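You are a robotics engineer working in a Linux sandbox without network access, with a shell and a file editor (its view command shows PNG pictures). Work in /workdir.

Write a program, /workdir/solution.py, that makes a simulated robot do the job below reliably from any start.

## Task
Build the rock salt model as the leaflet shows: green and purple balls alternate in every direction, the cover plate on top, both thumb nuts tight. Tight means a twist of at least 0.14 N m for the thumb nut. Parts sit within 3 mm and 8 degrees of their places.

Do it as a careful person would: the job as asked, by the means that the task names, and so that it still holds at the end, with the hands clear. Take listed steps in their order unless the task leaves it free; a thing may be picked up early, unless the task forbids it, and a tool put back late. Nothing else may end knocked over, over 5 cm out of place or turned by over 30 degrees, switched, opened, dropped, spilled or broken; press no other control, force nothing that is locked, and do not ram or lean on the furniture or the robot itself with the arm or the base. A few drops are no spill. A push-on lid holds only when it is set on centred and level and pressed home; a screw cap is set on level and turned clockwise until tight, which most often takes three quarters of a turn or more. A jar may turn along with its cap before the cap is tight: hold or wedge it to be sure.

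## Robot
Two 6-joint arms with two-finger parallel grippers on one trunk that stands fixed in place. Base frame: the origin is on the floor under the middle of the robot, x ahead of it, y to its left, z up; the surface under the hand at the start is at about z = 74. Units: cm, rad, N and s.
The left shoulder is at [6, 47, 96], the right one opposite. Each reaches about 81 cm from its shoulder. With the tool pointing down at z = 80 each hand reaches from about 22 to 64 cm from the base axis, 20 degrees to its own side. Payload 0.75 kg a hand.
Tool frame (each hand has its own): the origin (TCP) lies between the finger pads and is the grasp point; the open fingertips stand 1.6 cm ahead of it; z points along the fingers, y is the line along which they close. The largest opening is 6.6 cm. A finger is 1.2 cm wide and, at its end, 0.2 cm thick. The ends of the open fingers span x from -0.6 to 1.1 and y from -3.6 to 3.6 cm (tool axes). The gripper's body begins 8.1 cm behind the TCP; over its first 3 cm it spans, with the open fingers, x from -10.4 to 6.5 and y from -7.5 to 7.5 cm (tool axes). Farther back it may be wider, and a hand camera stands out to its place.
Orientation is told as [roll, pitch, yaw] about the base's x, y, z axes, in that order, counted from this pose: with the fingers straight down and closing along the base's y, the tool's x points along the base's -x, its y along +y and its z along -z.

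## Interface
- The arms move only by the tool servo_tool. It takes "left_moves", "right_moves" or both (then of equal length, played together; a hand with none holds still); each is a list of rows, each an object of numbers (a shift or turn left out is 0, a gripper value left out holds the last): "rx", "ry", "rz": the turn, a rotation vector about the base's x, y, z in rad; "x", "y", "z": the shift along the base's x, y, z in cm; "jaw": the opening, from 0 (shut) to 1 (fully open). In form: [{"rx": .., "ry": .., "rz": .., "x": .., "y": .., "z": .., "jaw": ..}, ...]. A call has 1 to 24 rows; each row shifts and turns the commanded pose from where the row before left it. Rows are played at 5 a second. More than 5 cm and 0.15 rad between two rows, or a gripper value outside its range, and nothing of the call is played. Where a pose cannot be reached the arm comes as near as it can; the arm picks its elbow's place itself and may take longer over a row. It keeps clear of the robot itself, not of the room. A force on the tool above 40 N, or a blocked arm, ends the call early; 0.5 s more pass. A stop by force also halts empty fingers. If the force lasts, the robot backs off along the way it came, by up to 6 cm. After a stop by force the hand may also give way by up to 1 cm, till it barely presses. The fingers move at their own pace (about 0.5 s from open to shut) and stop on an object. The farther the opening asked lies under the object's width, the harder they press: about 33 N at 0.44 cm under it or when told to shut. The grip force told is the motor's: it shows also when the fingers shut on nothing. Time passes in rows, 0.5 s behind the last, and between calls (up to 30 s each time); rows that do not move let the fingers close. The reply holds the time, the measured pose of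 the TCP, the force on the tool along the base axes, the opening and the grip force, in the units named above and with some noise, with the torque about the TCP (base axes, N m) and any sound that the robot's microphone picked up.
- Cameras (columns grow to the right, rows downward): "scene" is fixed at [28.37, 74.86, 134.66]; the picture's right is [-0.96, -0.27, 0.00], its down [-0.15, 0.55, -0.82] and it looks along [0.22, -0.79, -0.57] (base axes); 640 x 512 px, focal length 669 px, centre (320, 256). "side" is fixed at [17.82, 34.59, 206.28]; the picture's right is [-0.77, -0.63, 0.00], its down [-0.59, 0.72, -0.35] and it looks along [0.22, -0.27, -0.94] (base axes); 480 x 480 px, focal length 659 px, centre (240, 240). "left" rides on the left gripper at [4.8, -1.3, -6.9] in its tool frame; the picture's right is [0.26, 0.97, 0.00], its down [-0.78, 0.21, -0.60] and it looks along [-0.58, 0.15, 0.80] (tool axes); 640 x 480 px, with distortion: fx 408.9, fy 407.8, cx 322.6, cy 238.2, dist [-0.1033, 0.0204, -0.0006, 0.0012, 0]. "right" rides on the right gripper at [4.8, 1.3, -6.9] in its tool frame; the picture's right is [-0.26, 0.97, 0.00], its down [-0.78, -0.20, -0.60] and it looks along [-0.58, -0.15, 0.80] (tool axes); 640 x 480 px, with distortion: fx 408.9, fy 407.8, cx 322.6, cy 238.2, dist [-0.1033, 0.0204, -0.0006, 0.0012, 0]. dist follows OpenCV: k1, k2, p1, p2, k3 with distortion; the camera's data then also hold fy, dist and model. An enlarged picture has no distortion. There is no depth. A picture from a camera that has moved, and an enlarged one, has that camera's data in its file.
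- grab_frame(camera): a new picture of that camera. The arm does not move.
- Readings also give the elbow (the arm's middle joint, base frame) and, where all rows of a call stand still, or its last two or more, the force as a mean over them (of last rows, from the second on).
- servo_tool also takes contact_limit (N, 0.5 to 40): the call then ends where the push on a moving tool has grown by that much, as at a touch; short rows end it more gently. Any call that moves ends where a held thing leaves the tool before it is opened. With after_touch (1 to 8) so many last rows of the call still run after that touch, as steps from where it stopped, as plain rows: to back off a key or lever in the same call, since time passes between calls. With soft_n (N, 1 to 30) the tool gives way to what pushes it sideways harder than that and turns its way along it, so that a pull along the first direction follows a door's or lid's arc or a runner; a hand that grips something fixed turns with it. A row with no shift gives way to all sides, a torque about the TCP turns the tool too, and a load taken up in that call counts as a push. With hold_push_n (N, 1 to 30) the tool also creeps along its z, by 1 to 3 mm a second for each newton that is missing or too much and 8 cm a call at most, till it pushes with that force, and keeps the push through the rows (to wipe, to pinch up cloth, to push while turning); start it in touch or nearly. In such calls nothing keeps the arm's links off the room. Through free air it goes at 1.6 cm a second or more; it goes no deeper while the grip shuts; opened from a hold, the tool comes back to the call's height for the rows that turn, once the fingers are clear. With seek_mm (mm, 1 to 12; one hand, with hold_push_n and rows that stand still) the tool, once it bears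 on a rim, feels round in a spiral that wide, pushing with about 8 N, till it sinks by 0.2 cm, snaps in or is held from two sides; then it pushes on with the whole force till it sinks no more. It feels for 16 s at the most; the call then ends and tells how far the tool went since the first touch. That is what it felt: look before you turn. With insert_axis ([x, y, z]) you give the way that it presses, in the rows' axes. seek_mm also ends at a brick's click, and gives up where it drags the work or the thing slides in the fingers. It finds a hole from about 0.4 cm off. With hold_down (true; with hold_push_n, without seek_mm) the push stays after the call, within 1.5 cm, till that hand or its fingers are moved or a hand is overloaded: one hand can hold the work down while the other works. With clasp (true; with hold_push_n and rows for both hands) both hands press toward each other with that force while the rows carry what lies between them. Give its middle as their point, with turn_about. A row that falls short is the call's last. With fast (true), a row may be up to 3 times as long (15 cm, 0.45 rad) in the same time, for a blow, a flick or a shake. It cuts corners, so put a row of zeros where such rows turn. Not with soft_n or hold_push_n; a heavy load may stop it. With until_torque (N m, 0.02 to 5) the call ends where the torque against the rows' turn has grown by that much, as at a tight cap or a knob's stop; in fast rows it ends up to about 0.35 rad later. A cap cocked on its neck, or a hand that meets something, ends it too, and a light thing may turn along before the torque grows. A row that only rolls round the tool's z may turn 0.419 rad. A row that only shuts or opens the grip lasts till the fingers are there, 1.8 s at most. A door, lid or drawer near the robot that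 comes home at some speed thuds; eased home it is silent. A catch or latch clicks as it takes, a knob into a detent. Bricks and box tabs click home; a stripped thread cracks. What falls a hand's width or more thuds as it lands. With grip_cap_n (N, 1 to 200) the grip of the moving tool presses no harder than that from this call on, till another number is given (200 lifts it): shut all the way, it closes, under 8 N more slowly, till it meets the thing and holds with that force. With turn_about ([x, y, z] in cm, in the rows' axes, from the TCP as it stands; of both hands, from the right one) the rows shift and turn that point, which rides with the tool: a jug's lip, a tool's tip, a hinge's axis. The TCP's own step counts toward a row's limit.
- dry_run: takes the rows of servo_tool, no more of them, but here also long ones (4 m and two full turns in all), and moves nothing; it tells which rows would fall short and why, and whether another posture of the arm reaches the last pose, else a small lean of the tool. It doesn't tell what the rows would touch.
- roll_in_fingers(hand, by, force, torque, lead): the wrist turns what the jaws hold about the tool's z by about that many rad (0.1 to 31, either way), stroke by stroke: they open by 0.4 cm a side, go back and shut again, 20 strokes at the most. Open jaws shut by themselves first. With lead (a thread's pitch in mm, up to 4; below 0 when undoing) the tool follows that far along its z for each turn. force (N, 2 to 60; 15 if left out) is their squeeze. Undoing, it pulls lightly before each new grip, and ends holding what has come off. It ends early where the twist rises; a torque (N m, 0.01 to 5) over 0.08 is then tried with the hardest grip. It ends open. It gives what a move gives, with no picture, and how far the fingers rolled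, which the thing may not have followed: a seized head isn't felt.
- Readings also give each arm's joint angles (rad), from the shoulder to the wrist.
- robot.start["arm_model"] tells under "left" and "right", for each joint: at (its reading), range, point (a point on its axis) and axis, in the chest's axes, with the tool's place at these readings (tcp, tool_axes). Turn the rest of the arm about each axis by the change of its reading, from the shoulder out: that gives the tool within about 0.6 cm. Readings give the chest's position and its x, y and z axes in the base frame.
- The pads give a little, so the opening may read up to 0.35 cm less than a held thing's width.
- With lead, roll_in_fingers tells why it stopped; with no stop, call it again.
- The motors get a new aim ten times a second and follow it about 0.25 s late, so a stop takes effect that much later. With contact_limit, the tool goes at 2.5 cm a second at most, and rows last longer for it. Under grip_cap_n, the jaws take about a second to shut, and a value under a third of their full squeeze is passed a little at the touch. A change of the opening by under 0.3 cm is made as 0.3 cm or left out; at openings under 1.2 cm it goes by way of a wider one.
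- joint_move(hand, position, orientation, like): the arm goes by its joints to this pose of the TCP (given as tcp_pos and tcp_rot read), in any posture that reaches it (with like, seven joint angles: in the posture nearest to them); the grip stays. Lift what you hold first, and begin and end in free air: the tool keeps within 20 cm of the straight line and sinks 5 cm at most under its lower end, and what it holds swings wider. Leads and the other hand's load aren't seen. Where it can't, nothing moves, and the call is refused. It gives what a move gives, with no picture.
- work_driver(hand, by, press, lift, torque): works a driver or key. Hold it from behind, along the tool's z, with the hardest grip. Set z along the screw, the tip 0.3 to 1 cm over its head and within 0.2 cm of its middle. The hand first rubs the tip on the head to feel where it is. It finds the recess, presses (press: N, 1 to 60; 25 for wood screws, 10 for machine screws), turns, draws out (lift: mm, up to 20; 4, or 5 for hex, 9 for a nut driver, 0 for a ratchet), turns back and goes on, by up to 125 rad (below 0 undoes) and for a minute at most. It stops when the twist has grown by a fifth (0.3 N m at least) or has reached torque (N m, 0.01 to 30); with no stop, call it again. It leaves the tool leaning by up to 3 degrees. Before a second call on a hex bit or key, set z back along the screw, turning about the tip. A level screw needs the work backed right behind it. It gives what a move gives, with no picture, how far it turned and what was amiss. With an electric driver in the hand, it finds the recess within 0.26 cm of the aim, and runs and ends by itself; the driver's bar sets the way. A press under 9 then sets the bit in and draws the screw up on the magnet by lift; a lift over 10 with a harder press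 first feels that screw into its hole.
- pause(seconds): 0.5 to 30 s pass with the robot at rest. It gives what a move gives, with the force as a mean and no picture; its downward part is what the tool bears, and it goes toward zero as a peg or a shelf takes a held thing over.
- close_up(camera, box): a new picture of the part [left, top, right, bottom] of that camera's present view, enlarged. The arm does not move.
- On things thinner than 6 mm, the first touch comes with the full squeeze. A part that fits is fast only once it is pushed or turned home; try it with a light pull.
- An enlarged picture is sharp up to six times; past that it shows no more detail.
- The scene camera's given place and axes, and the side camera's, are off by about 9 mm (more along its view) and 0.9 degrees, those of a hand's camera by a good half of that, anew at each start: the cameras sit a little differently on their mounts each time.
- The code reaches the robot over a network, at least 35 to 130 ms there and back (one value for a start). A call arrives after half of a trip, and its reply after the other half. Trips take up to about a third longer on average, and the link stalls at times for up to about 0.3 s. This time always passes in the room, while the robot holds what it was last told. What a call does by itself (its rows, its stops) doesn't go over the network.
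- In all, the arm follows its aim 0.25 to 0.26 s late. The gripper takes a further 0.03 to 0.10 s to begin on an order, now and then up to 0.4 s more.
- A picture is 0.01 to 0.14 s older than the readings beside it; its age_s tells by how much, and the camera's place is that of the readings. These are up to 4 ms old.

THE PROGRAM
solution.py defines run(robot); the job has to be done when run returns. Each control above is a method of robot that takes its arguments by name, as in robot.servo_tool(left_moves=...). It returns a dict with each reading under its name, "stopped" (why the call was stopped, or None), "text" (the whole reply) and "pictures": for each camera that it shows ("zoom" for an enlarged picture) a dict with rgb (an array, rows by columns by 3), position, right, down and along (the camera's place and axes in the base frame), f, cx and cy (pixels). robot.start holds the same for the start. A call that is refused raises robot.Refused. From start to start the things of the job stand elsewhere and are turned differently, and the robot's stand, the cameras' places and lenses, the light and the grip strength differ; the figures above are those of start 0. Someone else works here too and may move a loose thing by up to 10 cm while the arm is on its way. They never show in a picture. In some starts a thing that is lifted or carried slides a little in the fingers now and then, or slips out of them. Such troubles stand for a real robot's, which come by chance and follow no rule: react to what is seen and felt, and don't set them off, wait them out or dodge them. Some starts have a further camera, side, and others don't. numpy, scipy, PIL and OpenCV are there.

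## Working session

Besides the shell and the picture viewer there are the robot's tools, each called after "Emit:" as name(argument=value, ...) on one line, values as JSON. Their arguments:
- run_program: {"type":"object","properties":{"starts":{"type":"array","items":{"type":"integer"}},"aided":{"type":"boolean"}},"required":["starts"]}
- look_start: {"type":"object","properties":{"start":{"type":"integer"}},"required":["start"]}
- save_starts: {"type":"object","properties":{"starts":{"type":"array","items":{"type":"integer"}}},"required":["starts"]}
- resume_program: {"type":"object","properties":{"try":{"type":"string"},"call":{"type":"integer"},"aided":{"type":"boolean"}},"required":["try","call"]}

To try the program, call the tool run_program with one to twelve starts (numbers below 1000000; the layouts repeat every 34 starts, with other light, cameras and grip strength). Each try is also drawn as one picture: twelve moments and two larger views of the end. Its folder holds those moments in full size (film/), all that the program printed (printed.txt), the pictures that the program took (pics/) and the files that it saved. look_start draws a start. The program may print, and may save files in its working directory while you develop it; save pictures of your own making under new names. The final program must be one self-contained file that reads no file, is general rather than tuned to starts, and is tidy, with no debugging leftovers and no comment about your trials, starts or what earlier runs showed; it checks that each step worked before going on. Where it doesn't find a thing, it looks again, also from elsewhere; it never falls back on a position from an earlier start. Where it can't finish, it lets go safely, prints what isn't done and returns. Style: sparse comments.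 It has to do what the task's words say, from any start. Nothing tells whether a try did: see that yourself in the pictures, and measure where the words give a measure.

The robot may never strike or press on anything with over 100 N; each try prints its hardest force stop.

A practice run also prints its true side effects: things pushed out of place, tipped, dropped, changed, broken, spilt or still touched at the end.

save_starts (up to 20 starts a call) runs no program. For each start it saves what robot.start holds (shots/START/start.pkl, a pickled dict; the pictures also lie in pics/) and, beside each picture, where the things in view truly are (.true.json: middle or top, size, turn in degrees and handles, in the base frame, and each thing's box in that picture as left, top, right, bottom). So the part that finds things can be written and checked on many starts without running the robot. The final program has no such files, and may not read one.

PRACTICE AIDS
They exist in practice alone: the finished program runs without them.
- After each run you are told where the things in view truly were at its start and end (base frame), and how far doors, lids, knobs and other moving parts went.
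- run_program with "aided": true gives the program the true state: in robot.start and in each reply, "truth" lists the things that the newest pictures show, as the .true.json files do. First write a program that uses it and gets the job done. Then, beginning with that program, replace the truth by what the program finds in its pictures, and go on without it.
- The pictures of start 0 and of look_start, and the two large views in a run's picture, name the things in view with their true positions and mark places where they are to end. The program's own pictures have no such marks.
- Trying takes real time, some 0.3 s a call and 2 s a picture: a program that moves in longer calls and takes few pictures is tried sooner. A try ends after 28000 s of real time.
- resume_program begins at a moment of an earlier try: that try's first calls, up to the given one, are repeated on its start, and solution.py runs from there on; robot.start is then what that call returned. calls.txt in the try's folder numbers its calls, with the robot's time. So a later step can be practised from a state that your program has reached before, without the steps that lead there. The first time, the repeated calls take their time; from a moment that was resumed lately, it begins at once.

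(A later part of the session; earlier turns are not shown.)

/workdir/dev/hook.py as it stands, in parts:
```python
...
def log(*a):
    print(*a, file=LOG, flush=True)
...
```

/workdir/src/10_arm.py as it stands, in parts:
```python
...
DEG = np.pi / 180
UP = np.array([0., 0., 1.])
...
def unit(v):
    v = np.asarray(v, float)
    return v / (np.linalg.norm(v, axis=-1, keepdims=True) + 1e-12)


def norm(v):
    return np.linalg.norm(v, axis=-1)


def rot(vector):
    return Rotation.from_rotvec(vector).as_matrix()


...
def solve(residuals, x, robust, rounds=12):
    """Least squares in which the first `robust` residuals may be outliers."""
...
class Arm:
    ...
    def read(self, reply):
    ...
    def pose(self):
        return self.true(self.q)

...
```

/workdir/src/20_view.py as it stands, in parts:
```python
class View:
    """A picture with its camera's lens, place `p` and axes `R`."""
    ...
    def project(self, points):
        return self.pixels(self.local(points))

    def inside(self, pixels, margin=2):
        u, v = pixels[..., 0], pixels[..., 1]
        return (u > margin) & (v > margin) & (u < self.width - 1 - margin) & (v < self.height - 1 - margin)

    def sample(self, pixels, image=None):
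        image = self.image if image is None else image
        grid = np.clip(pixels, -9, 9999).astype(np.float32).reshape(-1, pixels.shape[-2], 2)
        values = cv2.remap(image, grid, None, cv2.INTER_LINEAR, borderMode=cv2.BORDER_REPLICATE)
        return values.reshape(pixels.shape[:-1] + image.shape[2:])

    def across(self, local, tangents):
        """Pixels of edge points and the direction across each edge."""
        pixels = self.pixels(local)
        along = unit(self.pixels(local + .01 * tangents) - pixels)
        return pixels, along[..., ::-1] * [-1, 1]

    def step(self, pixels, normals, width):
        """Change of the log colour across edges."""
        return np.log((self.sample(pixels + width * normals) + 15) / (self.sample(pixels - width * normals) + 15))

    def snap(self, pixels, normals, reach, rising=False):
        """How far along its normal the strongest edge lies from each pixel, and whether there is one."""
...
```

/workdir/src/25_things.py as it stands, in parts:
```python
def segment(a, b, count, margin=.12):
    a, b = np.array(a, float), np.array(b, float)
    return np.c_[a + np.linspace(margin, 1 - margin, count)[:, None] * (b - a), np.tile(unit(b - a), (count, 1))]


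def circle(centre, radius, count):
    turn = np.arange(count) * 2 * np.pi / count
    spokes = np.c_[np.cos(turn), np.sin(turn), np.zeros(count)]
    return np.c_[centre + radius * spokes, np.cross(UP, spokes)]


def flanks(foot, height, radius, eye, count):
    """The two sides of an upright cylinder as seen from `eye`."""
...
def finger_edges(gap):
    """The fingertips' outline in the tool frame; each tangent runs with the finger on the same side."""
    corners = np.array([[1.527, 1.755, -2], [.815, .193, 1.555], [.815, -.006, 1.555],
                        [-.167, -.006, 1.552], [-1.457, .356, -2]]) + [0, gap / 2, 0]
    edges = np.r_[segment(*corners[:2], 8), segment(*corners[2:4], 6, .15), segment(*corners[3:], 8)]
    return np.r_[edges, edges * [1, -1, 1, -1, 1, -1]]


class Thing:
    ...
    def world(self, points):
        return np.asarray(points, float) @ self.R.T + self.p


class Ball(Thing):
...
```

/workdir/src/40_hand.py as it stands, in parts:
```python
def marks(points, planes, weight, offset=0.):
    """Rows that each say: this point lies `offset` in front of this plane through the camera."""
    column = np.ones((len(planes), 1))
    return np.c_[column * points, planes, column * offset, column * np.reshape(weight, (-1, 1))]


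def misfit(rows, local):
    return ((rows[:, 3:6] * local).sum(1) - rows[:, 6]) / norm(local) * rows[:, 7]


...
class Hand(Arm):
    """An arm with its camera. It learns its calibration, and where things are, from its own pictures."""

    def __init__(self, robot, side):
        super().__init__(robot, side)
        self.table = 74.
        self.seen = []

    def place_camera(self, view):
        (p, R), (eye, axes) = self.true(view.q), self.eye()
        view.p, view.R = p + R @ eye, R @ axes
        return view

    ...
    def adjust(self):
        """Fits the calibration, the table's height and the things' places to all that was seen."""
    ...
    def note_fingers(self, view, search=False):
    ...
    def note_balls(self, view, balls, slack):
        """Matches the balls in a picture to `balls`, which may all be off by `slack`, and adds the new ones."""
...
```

View /workdir/dev/t.png

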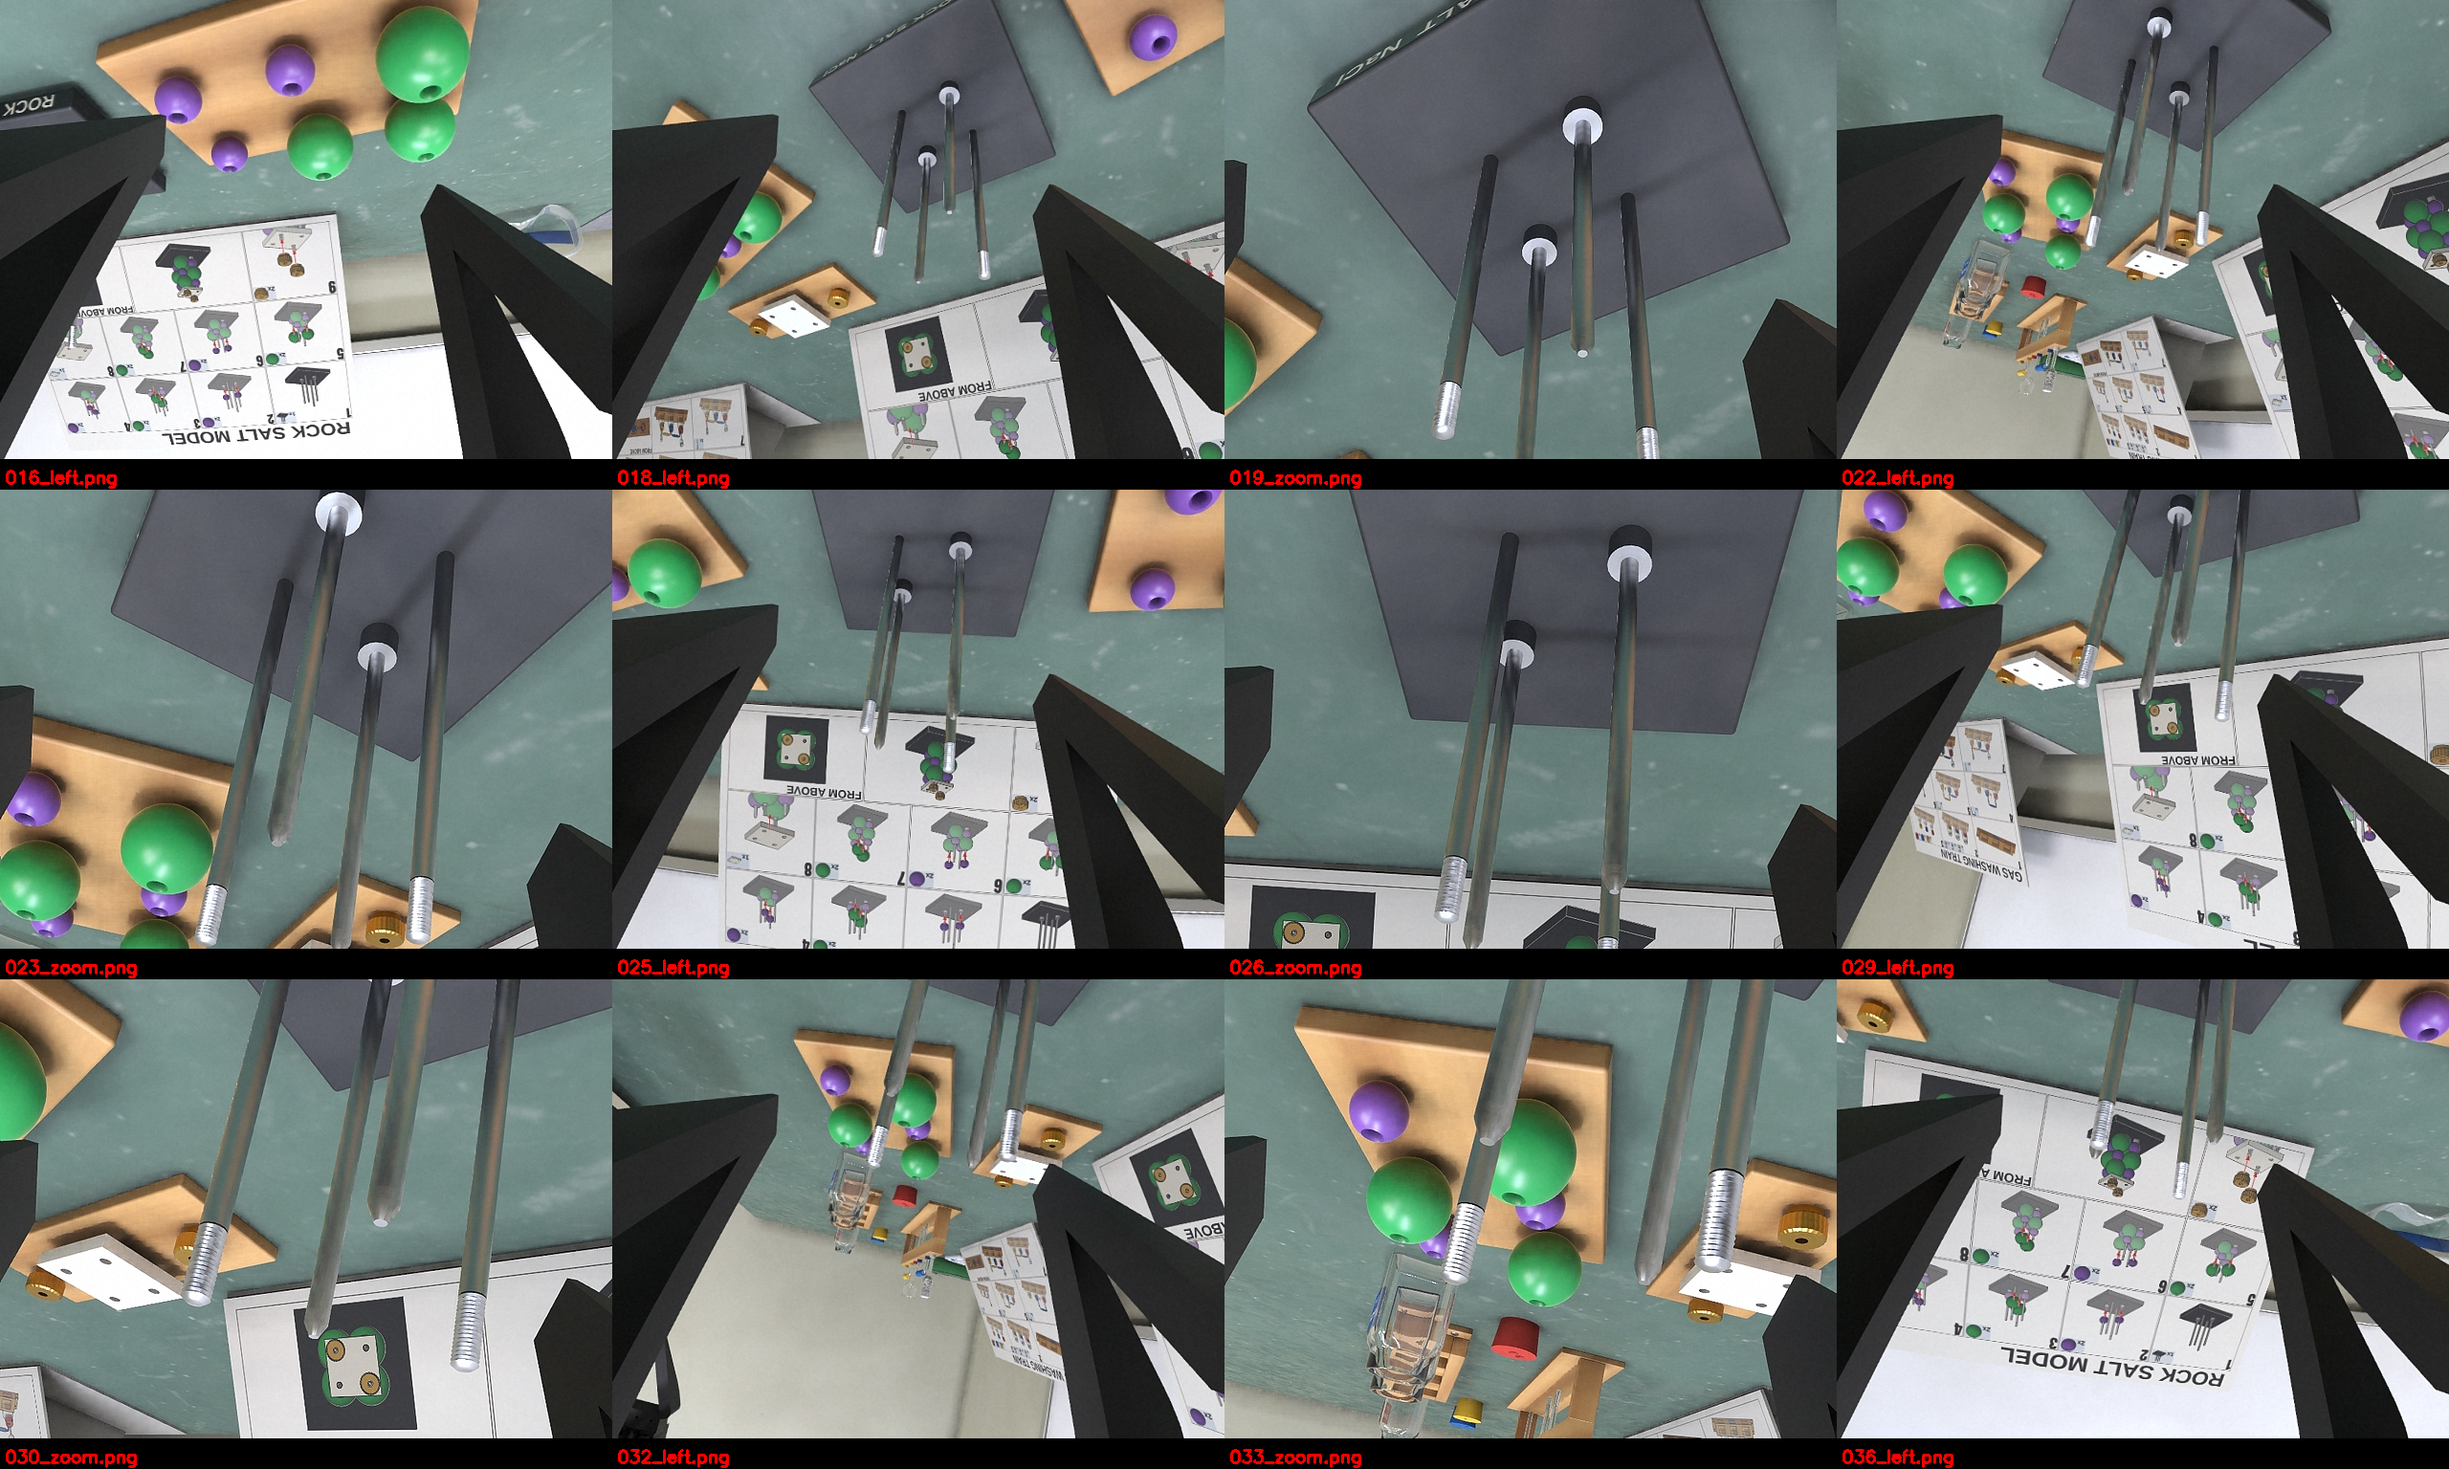

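```bash
cd /workdir; cat >> src/25_things.py <<'E'


class Stand(Thing):
    """Its place is the middle of the base's top. Threaded rods stand on the diagonal x = y."""

    rest = 1.5
    HALF, PITCH, ROD = 5.95, 3.2, .25
    COLLAR, COLLAR_HEIGHT = .6, .9
    THREAD, THREAD_TIP, PLAIN_TIP = 11., 12.3, 11.6
    CORNERS = [(1, 1), (-1, -1), (-1, 1), (1, -1)]

    def __init__(self, place, turn):
        super().__init__(place, turn)
        self.stacks = {corner: [] for corner in self.CORNERS}

    def foot(self, corner):
        return np.r_[np.array(corner) * self.PITCH / 2, 0]

    def tip(self, corner):
        return self.foot(corner) + UP * (self.THREAD_TIP if corner[0] == corner[1] else self.PLAIN_TIP)

    def seat(self, corner, level):
        """Where the centre of a ball belongs."""
        return self.foot(corner) + UP * (Ball.HALF_HEIGHT["green"] + level * self.PITCH)

    def obstacles(self):
        return [(self.world(self.seat(corner, level)), Ball.RADIUS[colour] + .15)
                for corner, stack in self.stacks.items() for level, colour in enumerate(stack)]

    def edges(self, eye):
        square = self.HALF * np.array([[1, 1, 0], [-1, 1, 0], [-1, -1, 0], [1, -1, 0]])
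        edges = [segment(a, b, 10) for a, b in zip(square, np.roll(square, -1, 0)) if (eye - a) @ (a + b) < 0]
        for corner in self.CORNERS:
            foot = self.foot(corner)
            edges.append(flanks(foot + UP * 2, self.THREAD - 2, self.ROD, eye, 14))
            if corner[0] == corner[1]:
                rim = circle(foot + UP * self.THREAD, self.ROD, 16)
                edges.append(rim[unit(rim[:, :2] - foot[:2]) @ unit(eye[:2] - foot[:2]) > .6])
            elif not self.stacks[corner]:
                rim = circle(foot + UP * self.COLLAR_HEIGHT, self.COLLAR, 16)
                edges.append(rim[unit(rim[:, :2] - foot[:2]) @ unit(eye[:2] - foot[:2]) > -.7])
        return np.concatenate(edges)
E
cat >> src/40_hand.py <<'E'

    def unhidden(self, view, local, obstacles=()):
        """Which points, in the camera's frame, are in the picture and not behind a finger or a sphere."""
        eye, axes = self.eye()
        rays = unit(local)
        free = view.inside(view.pixels(local), 6) & (rays[..., 2] > .6)
        edges = finger_edges(view.gap)[[0, 8, 14, 22, 30, 36]]
        planes = unit(np.cross(edges[:, :3] - eye, edges[:, 3:])) @ axes
        behind = rays @ planes.T < .012
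        free &= ~behind[..., :3].all(-1) & ~behind[..., 3:].all(-1)
        for centre, radius in obstacles:
            centre = view.local(centre)
            along = np.minimum(rays @ centre, norm(local))
            free &= norm(along[..., None] * rays - centre) > radius
        return free

    def outline(self, view, thing, obstacles):
        edges = thing.edges((view.p - thing.p) @ thing.R)
        return edges[self.unhidden(view, view.local(thing.world(edges[:, :3])), obstacles)]

    def search(self, view, thing, span, step, turns=(0,), obstacles=()):
        """Shifts and turns a thing on the table to where its edges show best."""
        edges = self.outline(view, thing, obstacles)
        shifts = np.mgrid[-span:span + step / 2:step, -span:span + step / 2:step, 0:1].reshape(3, -1).T
        width = max(1.5, .5 * step * view.f / norm(thing.p - view.p))
        best = -1, thing.pose
        for turn in turns if len(edges) else ():
            R = thing.R @ rot(UP * turn)
            local = view.local(edges[:, :3] @ R.T + thing.p + shifts[:, None])
            score = np.minimum(norm(view.step(*view.across(local, edges[:, 3:] @ R.T @ view.R), width)), .7).mean(1)
            if score.max() > best[0]:
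                best = score.max(), thing.pose + np.r_[shifts[score.argmax()], turn]
        thing.pose = best[1]

    def trace(self, view, thing, reach, obstacles=()):
        edges = self.outline(view, thing, obstacles)
        if len(edges) < 12:
            return np.zeros((0, 8)), 12
        pixels, normals = view.across(view.local(thing.world(edges[:, :3])), edges[:, 3:] @ thing.R.T @ view.R)
        shift, good = view.snap(pixels, normals, reach)
        planes = view.planes(pixels + shift[:, None] * normals, normals)
        return marks(edges[good, :3], planes[good], min(view.f, 600)), len(edges)

    def fit(self, view, thing, sigma, obstacles=(), reaches=(5, 3, 2)):
        """Sets a thing on its edges in a picture. Returns the share of them that agree, and their marks."""
        before = thing.pose.copy()

        def residuals(pose):
            local = view.local(rows[:, :3] @ rot(UP * pose[3]).T + pose[:3])
            return np.r_[misfit(rows, local), (pose - before) / sigma]

        for reach in reaches:
            rows, count = self.trace(view, thing, reach, obstacles)
            if len(rows) < 12:
                return 0., rows
            thing.pose = solve(residuals, thing.pose, len(rows), 5)
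        return (np.abs(residuals(thing.pose)[:len(rows)]) < 1).sum() / count, rows

    def top_view(self, view, height, scale=.2):
        """The picture laid onto a level plane: its points, their colours and which of them show."""
        points = np.mgrid[25:85:scale, -45:45:scale, height:height + .5].reshape(3, round(60 / scale), -1)
        points = points.transpose(1, 2, 0)
        local = view.local(points)
        return points, view.sample(view.pixels(local)), self.unhidden(view, local) & (norm(local) < 50)

    def spot_stand(self, view):
        """Looks for the dark square of the stand's base and tells the rods apart by their bright threads."""
        points, colours, shown = self.top_view(view, self.table + Stand.rest)
        r, g, b = np.log(cv2.GaussianBlur(colours, (0, 0), 1.5) + 10).transpose(2, 0, 1)
        green = g - (r + b) / 2
        dark = (g < np.median(g[shown]) - .12) & (green < np.percentile(green[shown], 70) - .07)
        votes = np.where(shown, np.where(dark, 1, -1), 0).astype(np.float32)
        offsets = np.mgrid[-10:10.1:.2, -10:10.1:.2].transpose(1, 2, 0)
        best = -1, None
        for turn in np.arange(-45, 45, 5) * DEG:
            reach = np.abs(offsets @ rot(UP * turn)[:2, :2]).max(-1)
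            kernel = (reach < Stand.HALF) * 1. - ((reach > Stand.HALF + .4) & (reach < Stand.HALF + 2))
            score = cv2.filter2D(votes, -1, kernel / np.abs(kernel).sum(), borderType=cv2.BORDER_CONSTANT)
            if score.max() > best[0]:
                best = score.max(), Stand(points[np.unravel_index(score.argmax(), score.shape)], turn)
        return best
E
cat > dev/off.py <<'E'
import sys,glob,pickle,json,time,numpy as np,cv2
sys.path.insert(0,'/workdir')
exec(''.join(open(f).read() for f in sorted(glob.glob('/workdir/src/*.py'))))
np.set_printoptions(precision=2, suppress=True, linewidth=200)
class Fake: pass
def load(run):
    d=pickle.load(open(f'/workdir/runs/{run}/shots.pkl','rb'))
    r=Fake();r.start=dict(d['start']);r.start['pictures']={c:dict(p,rgb=np.zeros((4,4,3))) for c,p in d['pics'].items()}
    d['hands']={s:Hand(r,s) for s in('left','right')};d['run']=run
    return d
def view(d,s,cal=True):
    f=glob.glob('/workdir/runs/%s/pics/%03d_*.png'%(d['run'],s['n']))[0]
    v=View(dict(s['pic'],rgb=cv2.imread(f)[:,:,::-1]));v.q=s['q'];v.gap=s['gap'];v.n=s['n']
    h=d['hands'][s['side']]
    if cal: h.cal=s['cal'].copy();h.table=s['table']
    h.q=v.q;h.gap=v.gap
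    return h.place_camera(v)
def draw(v,pts=(),col=(0,0,255),im=None,text=None):
    im=(255*(v.image/255)**.8).astype(np.uint8)[:,:,::-1].copy() if im is None else im
    for u in pts:
        if np.abs(u).max()<3000: cv2.circle(im,tuple((u*16).round().astype(int)),16,col,-1,cv2.LINE_AA,4)
    if text: cv2.putText(im,text,(5,470),0,.7,(0,255,255),2)
    return im
def sheet(ims,n,f='/workdir/dev/t.png'):
    ims=list(ims)
    while len(ims)%n: ims.append(ims[0]*0)
    cv2.imwrite(f,np.vstack([np.hstack(ims[i:i+n]) for i in range(0,len(ims),n)]))
E
cat > dev/o1.py <<'E'
exec(open('/workdir/dev/off.py').read())
ims=[];ALL=[]
for run in('011_start2','011_start7'):
  d=load(run)
  for side in('left','right'):
    h=d['hands'][side];S=[s for s in d['shots'] if s['side']==side];balls=[]
    for s in S:
        if s['tag']=='cal':
            v=view(d,s,False);h.note_fingers(v,not h.seen)
            if s is not S[0]: h.note_balls(v,balls,4)
            h.adjust()
    V=[view(d,s,False) for s in S if s['tag']=='stand']
    t=time.time();sc,st=h.spot_stand(V[0]);print(run,side,sc,st.pose,time.time()-t)
    h.search(V[0],st,.6,.1,np.arange(-4,5)*DEG);print(st.pose)
    for v in V:
        h.place_camera(v);h.search(v,st,.4,.04);q,rows=h.fit(v,st,[1,1,.1,.1]);h.seen.append((v.q,st,rows));e=h.adjust();print(' q %.2f e %.2f'%(q,e),st.pose,h.cal[:9]/DEG,h.table)
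    for v in V:
        h.place_camera(v)
    for v in V[:8:2] if side=='left' else V[1:9:2]:
        ims.append(draw(v,v.project(st.world(h.outline(v,st,())[:,:3]))))
sheet(ims[:8],4)
E
python3 dev/o1.py
```

```text
Traceback (most recent call last):
  File "/workdir/dev/o1.py", line 9, in <module>
    v=view(d,s,False);h.note_fingers(v,not h.seen)
  File "<string>", line 12, in view
IndexError: list index out of range
```

View /workdir/dev/t.png

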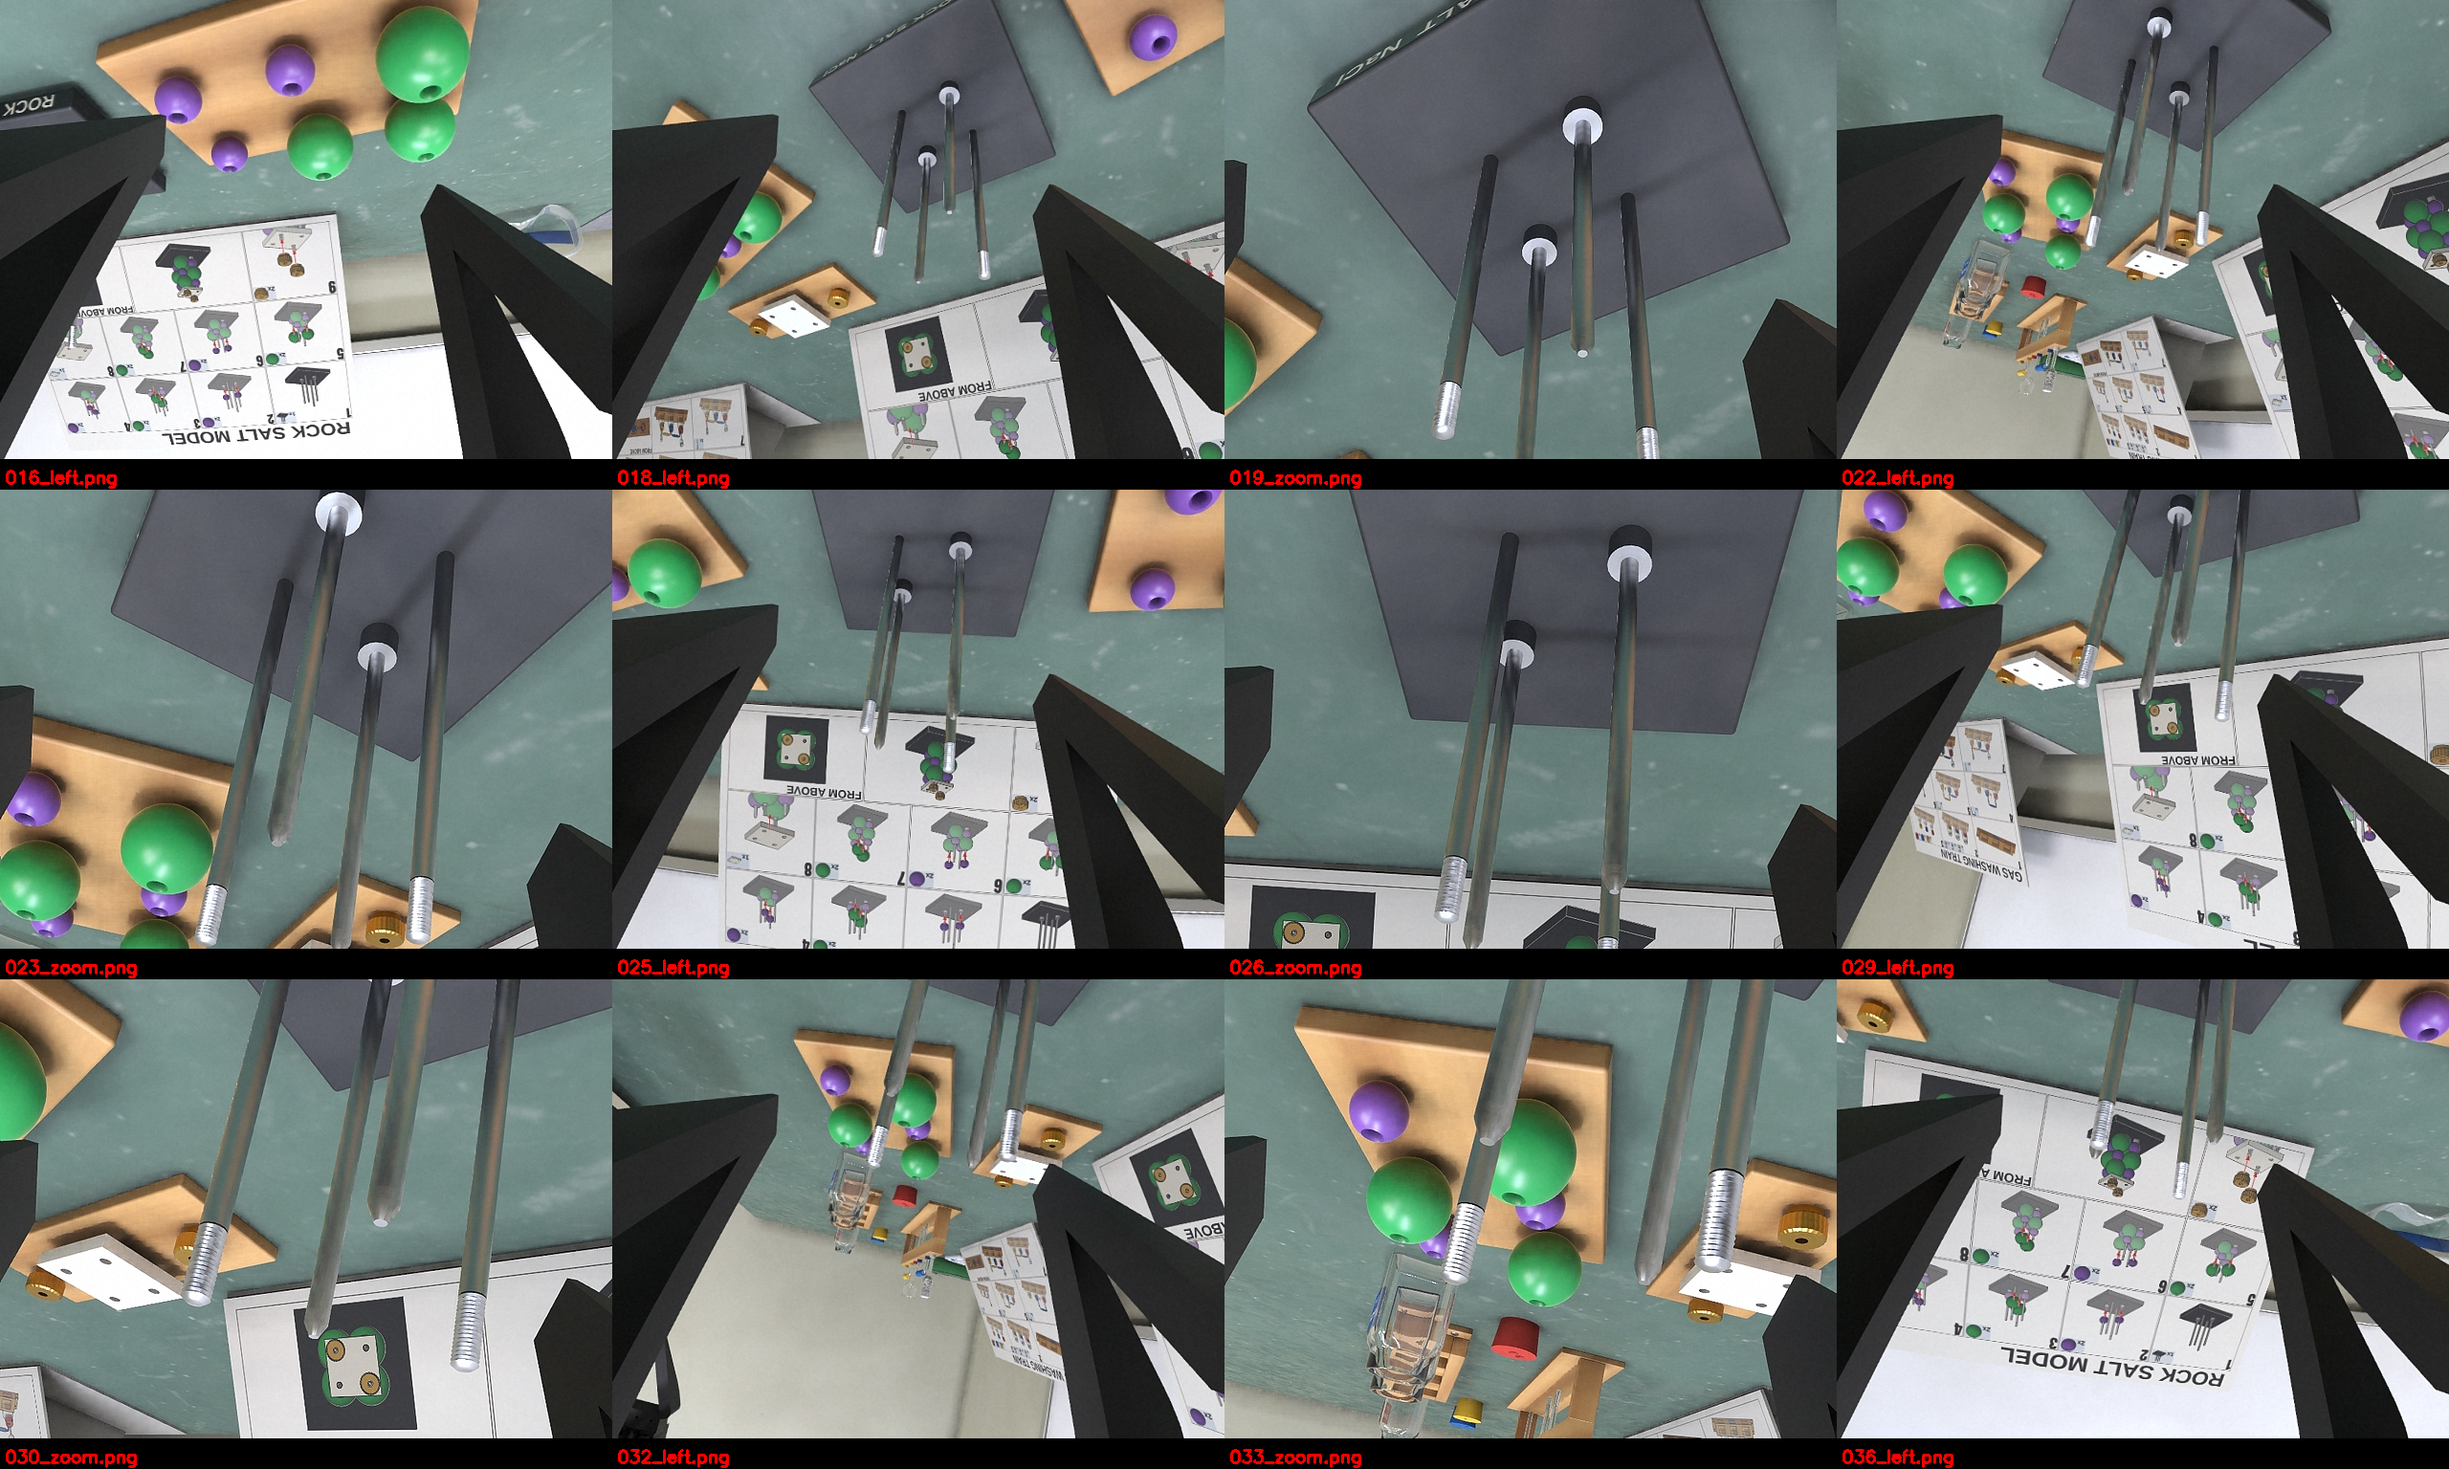

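```bash
cd /workdir; head -c 700 runs/011_start2/calls.txt; python3 - <<'E'
s=open('dev/off.py').read()
s=s.replace("""d['run']=run
""","""d['run']=run
    fs=sorted([f for f in glob.glob(f'/workdir/runs/{run}/pics/*.png') if '/000_' not in f and '_scene' not in f and '_side' not in f],key=lambda f:int(f.split('/')[-1].split('_')[0]))
    assert len(fs)>=len(d['shots']),(len(fs),len(d['shots']))
    for s,f in zip(d['shots'],fs): s['file']=f
""").replace("f=glob.glob('/workdir/runs/%s/pics/%03d_*.png'%(d['run'],s['n']))[0]","f=s['file']")
open('dev/off.py','w').write(s)
E
python3 dev/o1.py
```

```text
1 0.1 s grab_frame
2 2.8 s servo_tool
3 2.8 s grab_frame
4 5.6 s servo_tool
5 5.7 s grab_frame
6 8.7 s servo_tool
7 8.7 s grab_frame
8 11.6 s servo_tool
9 11.6 s grab_frame
10 15.0 s servo_tool
11 15.1 s grab_frame
12 17.3 s servo_tool
13 17.4 s grab_frame
14 20.4 s servo_tool
15 20.5 s grab_frame
16 20.5 s close_up
17 23.1 s servo_tool
18 23.2 s grab_frame
19 23.2 s close_up
20 27.2 s servo_tool
21 27.3 s grab_frame
22 27.3 s close_up
23 30.1 s servo_tool
24 30.1 s grab_frame
25 30.2 s close_up
26 33.6 s servo_tool
27 33.6 s grab_frame
28 33.7 s close_up
29 38.6 s servo_tool
30 38.7 s grab_frame
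31 38.8 s close_up
32 41.5 s servo_tool
33 41.6 s grab_frame
34 43.8 s servo_tool
35 43.8 s grab011_start2 left 0.886494 [52.4   1.2  75.68  0.  ] 0.15983915328979492
[51.9   1.6  75.68  0.  ]
 q 0.62 e 0.29 [51.52  1.95 75.73  0.  ] [ 0.   -1.18  0.61 -1.66 -0.48 -0.56  0.81  0.19 -0.36] 74.19290255843549
 q 0.83 e 0.33 [51.47  1.99 75.81  0.  ] [ 0.   -1.4   0.68 -1.66 -0.47 -0.57  0.96  0.18 -0.38] 74.27255711706951
 q 0.64 e 0.47 [51.68  2.13 76.38  0.02] [ 0.03 -2.29  1.3  -1.76 -0.17  0.73  0.78  0.16 -0.93] 74.92462297045729
 q 0.77 e 0.38 [51.82  2.29 76.74  0.05] [ 0.04 -2.7   1.52 -1.9   0.29  2.02  0.97 -0.66 -1.23] 75.27459473949489
 q 0.49 e 0.42 [51.28  2.49 76.98  0.05] [ 0.01 -5.48  2.82 -1.23  0.18  1.43  2.64 -0.65 -0.37] 75.49152251404239
 q 0.57 e 0.51 [51.35  2.17 76.89  0.01] [-0.02 -3.3   1.71 -1.52  1.07 -0.52  1.47 -1.07 -0.62] 75.45478716618317
 q 0.78 e 0.52 [51.3   2.14 76.78  0.  ] [ 0.01 -3.21  2.38 -1.55  0.96 -0.71  1.31 -1.61 -0.82] 75.33730468919782
 q 0.80 e 0.52 [51.27  2.15 76.77  0.  ] [ 0.02 -3.22  2.99 -1.56  0.86 -0.71  1.2  -2.09 -0.83] 75.31859223520486
 q 0.68 e 0.65 [51.77  1.65 76.49 -0.  ] [ 0.04 -0.15  0.21 -1.62  1.27 -0.74 -0.52 -1.39 -0.31] 75.03937150600498
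 q 0.74 e 0.70 [52.02  1.39 76.36 -0.  ] [ 0.07  1.39 -1.19 -1.66  1.45 -0.7  -1.35 -1.02  0.02] 74.90986447211684
 q 0.71 e 0.71 [51.83  1.57 76.53  0.  ] [ 0.09 -0.16  0.07 -1.63  1.26 -0.48 -0.44 -1.4  -0.16] 75.10316735849747
 q 0.69 e 0.73 [51.76  1.69 76.49  0.01] [ 0.08 -0.78  0.67 -1.6   1.03 -0.39 -0.03 -1.41 -0.4 ] 75.08707798998316
011_start2 right 0.8798887 [52.4   0.6  75.16  0.  ] 0.1348118782043457
[52.4   0.7  75.16  0.  ]
 q 0.49 e 0.18 [52.08  0.4  75.17 -0.01] [ 0.   -0.27  0.7  -0.77 -2.9   0.06  1.05  0.06  0.04] 73.6467154359281
 q 0.68 e 0.23 [51.82  0.2  74.93 -0.01] [-0.    0.    0.72 -0.76 -2.95  0.01  1.11  0.1   0.02] 73.41976397386091
 q 0.56 e 0.33 [51.56  0.11 75.59  0.01] [-0.01 -2.6   2.3  -0.66 -3.04 -1.16  2.01  0.34 -0.37] 74.10049812077933
 q 0.55 e 0.43 [51.43  0.1  75.79  0.02] [ 0.   -3.    2.73 -0.6  -2.89 -1.53  2.09  0.15 -0.79] 74.30165693268547
 q 0.53 e 0.49 [51.46 -0.03 76.07  0.01] [ 0.02 -3.74  2.72 -0.75 -2.42 -1.13  2.31  0.1  -0.91] 74.6123737075274
 q 0.59 e 0.53 [51.43 -0.09 76.38  0.01] [ 0.01 -4.63  2.8  -0.78 -2.07 -1.3   2.8  -0.11 -0.99] 74.92207162843215
 q 0.63 e 0.57 [51.42 -0.22 76.41 -0.01] [ 0.03 -4.18  2.36 -0.7  -1.87 -0.55  2.3   0.38 -1.22] 74.95180722498196
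 q 0.85 e 0.58 [51.37 -0.3  76.55 -0.01] [ 0.01 -4.43  2.37 -0.67 -1.76 -0.47  2.33  0.54 -1.35] 75.07858446202557
 q 0.67 e 0.66 [52.13  0.51 75.95 -0.01] [ 0.    0.   -1.51 -0.73 -1.2  -0.73  0.56  0.64 -0.19] 74.47732519698624
 q 0.79 e 0.66 [52.14  0.56 75.99 -0.01] [ 0.03  0.28 -1.9  -0.72 -1.03 -0.62  0.36  0.71 -0.02] 74.50656898447552
 q 0.43 e 0.70 [52.19  0.59 75.98 -0.01] [ 0.04  0.   -1.69 -0.83 -1.15 -0.69  0.69  0.49  0.06] 74.4963556865646
 q 0.62 e 0.74 [52.22  0.64 75.99 -0.  ] [ 0.05 -0.39 -1.4  -0.97 -1.3  -0.88  1.13  0.29  0.05] 74.5109997248834
011_start7 left 0.8197462 [51.    1.   75.55  0.  ] 0.11557221412658691
[50.8   1.   75.55  0.02]
 q 0.52 e 0.14 [50.65  1.16 75.24  0.01] [-0.    0.17  0.46  0.5   0.14 -0.72  0.4  -0.32 -0.15] 73.73657700608611
 q 0.75 e 0.19 [50.55  1.2  75.12  0.01] [-0.    0.34  0.42  0.49  0.12 -0.62  0.38 -0.3  -0.15] 73.61567561556508
 q 0.57 e 0.32 [50.57  1.54 75.81  0.03] [ 0.03 -1.96  1.81  0.37  0.09  0.84  0.71  0.16 -0.61] 74.35471546748538
 q 0.55 e 0.40 [50.61  1.65 76.06  0.04] [ 0.02 -2.23  2.12  0.35  0.37  1.41  0.68 -0.24 -0.98] 74.60554345681794
 q 0.54 e 0.47 [50.11  1.88 76.32  0.04] [-0.   -4.44  3.78  0.85  0.29  0.81  1.56 -0.47 -0.78] 74.80296961390971
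 q 0.61 e 0.48 [50.19  1.7  76.38  0.02] [-0.01 -2.93  2.41  0.71  1.09  0.06  0.78 -0.57 -0.56] 74.91204513795059
 q 0.65 e 0.50 [50.39  1.35 76.24  0.  ] [-0.01 -1.25  0.99  0.52  1.37 -0.96  0.02 -0.56  0.1 ] 74.79483679481416
 q 0.70 e 0.49 [50.39  1.32 76.25  0.  ] [ 0.01 -1.29  0.96  0.49  1.36 -0.99  0.08 -0.61  0.26] 74.8044443329851
 q 0.78 e 0.53 [50.68  1.03 76.02  0.  ] [ 0.03  0.27 -0.26  0.47  1.46 -0.92 -0.47 -0.65  0.76] 74.60583205408656
 q 0.65 e 0.56 [50.72  0.99 76.02 -0.  ] [ 0.03  0.26 -0.32  0.44  1.44 -0.96 -0.33 -0.68  0.8 ] 74.60658418006507
 q 0.80 e 0.59 [50.8   0.89 75.93 -0.  ] [ 0.03  0.87 -0.73  0.46  1.5  -1.09 -0.59 -0.63  0.83] 74.51089408093966
 q 0.76 e 0.60 [50.82  0.85 75.91 -0.  ] [ 0.04  1.09 -0.88  0.47  1.51 -1.11 -0.68 -0.61  0.84] 74.48773337313342
011_start7 right 0.76134187 [49.8   2.2  75.42  0.  ] 0.15087199211120605
[49.6   2.1  75.42  0.02]
 q 0.54 e 0.16 [49.44  1.88 75.23  0.01] [ 0.   -0.03  0.22  4.05  1.83 -4.4   0.36  0.01  0.2 ] 73.73368843004646
 q 0.66 e 0.23 [49.37  1.79 75.21  0.01] [-0.   -0.17  0.31  4.06  1.8  -4.29  0.51  0.06  0.18] 73.711786494464
 q 0.57 e 0.26 [49.06  1.63 75.85  0.02] [-0.01 -2.14  1.1   4.2   1.82 -4.96  0.62  1.02  0.24] 74.37710600519146
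 q 0.53 e 0.33 [49.01  1.63 76.04  0.02] [ 0.   -1.76  0.96  4.3   2.24 -4.81  0.16  0.77  0.24] 74.56566738033442
 q 0.54 e 0.40 [48.98  1.48 76.28  0.01] [ 0.02 -2.51  1.12  4.15  2.47 -4.51  0.49  0.7   0.55] 74.79217460364039
 q 0.64 e 0.46 [48.88  1.32 76.79  0.01] [ 0.01 -3.51  1.3   4.22  3.03 -4.45  0.8   0.66  0.15] 75.29401908994505
 q 0.68 e 0.47 [48.82  1.25 76.82  0.01] [ 0.01 -3.69  1.68  4.29  3.26 -4.3   0.63  0.56 -0.69] 75.32694321003488
 q 0.75 e 0.47 [48.83  1.25 76.79  0.  ] [ 0.   -3.7   1.76  4.29  3.24 -4.27  0.63  0.53 -0.8 ] 75.29931467720557
 q 0.78 e 0.54 [49.13  1.6  76.39  0.01] [ 0.   -1.86  0.87  4.27  3.22 -4.45  0.05  0.02 -0.31] 74.9128989380998
 q 0.78 e 0.60 [49.62  2.23 76.    0.01] [ 0.03  1.46 -1.33  4.15  3.53 -4.86 -1.02 -0.51  0.64] 74.4991244228561
 q 0.72 e 0.62 [49.6   2.21 76.    0.01] [ 0.03  1.93 -1.39  4.25  3.54 -4.75 -1.48 -0.4   0.7 ] 74.48391660712333
 q 0.78 e 0.66 [49.59  2.21 75.99  0.01] [ 0.04  2.3  -1.5   4.31  3.56 -4.61 -1.8  -0.32  0.77] 74.47385498501473
```

```bash
cd /workdir; cat > dev/o2.py <<'E'
exec(open('/workdir/dev/off.py').read())
ims=[]
d=load('011_start7');side='left'
h=d['hands'][side];S=[s for s in d['shots'] if s['side']==side]
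V=[view(d,s) for s in S if s['tag']=='stand']
sc,st=h.spot_stand(V[0]);h.search(V[0],st,.6,.1,np.arange(-4,5)*DEG)
for v in (V[1],V[3],V[5],V[7]):
    h.search(v,st,.4,.04);print(st.pose)
    ims.append(draw(v,v.project(st.world(np.r_[h.outline(v,st,())[:,:3],[st.tip(c) for c in st.CORNERS],[st.foot(c) for c in st.CORNERS]]))))
sheet(ims,2)
E
python3 dev/o2.py
```

```text
[50.68  1.08 75.55  0.02]
[50.88  1.4  75.55  0.02]
[51.2   1.24 75.55  0.02]
[50.8   1.04 75.55  0.02]
```

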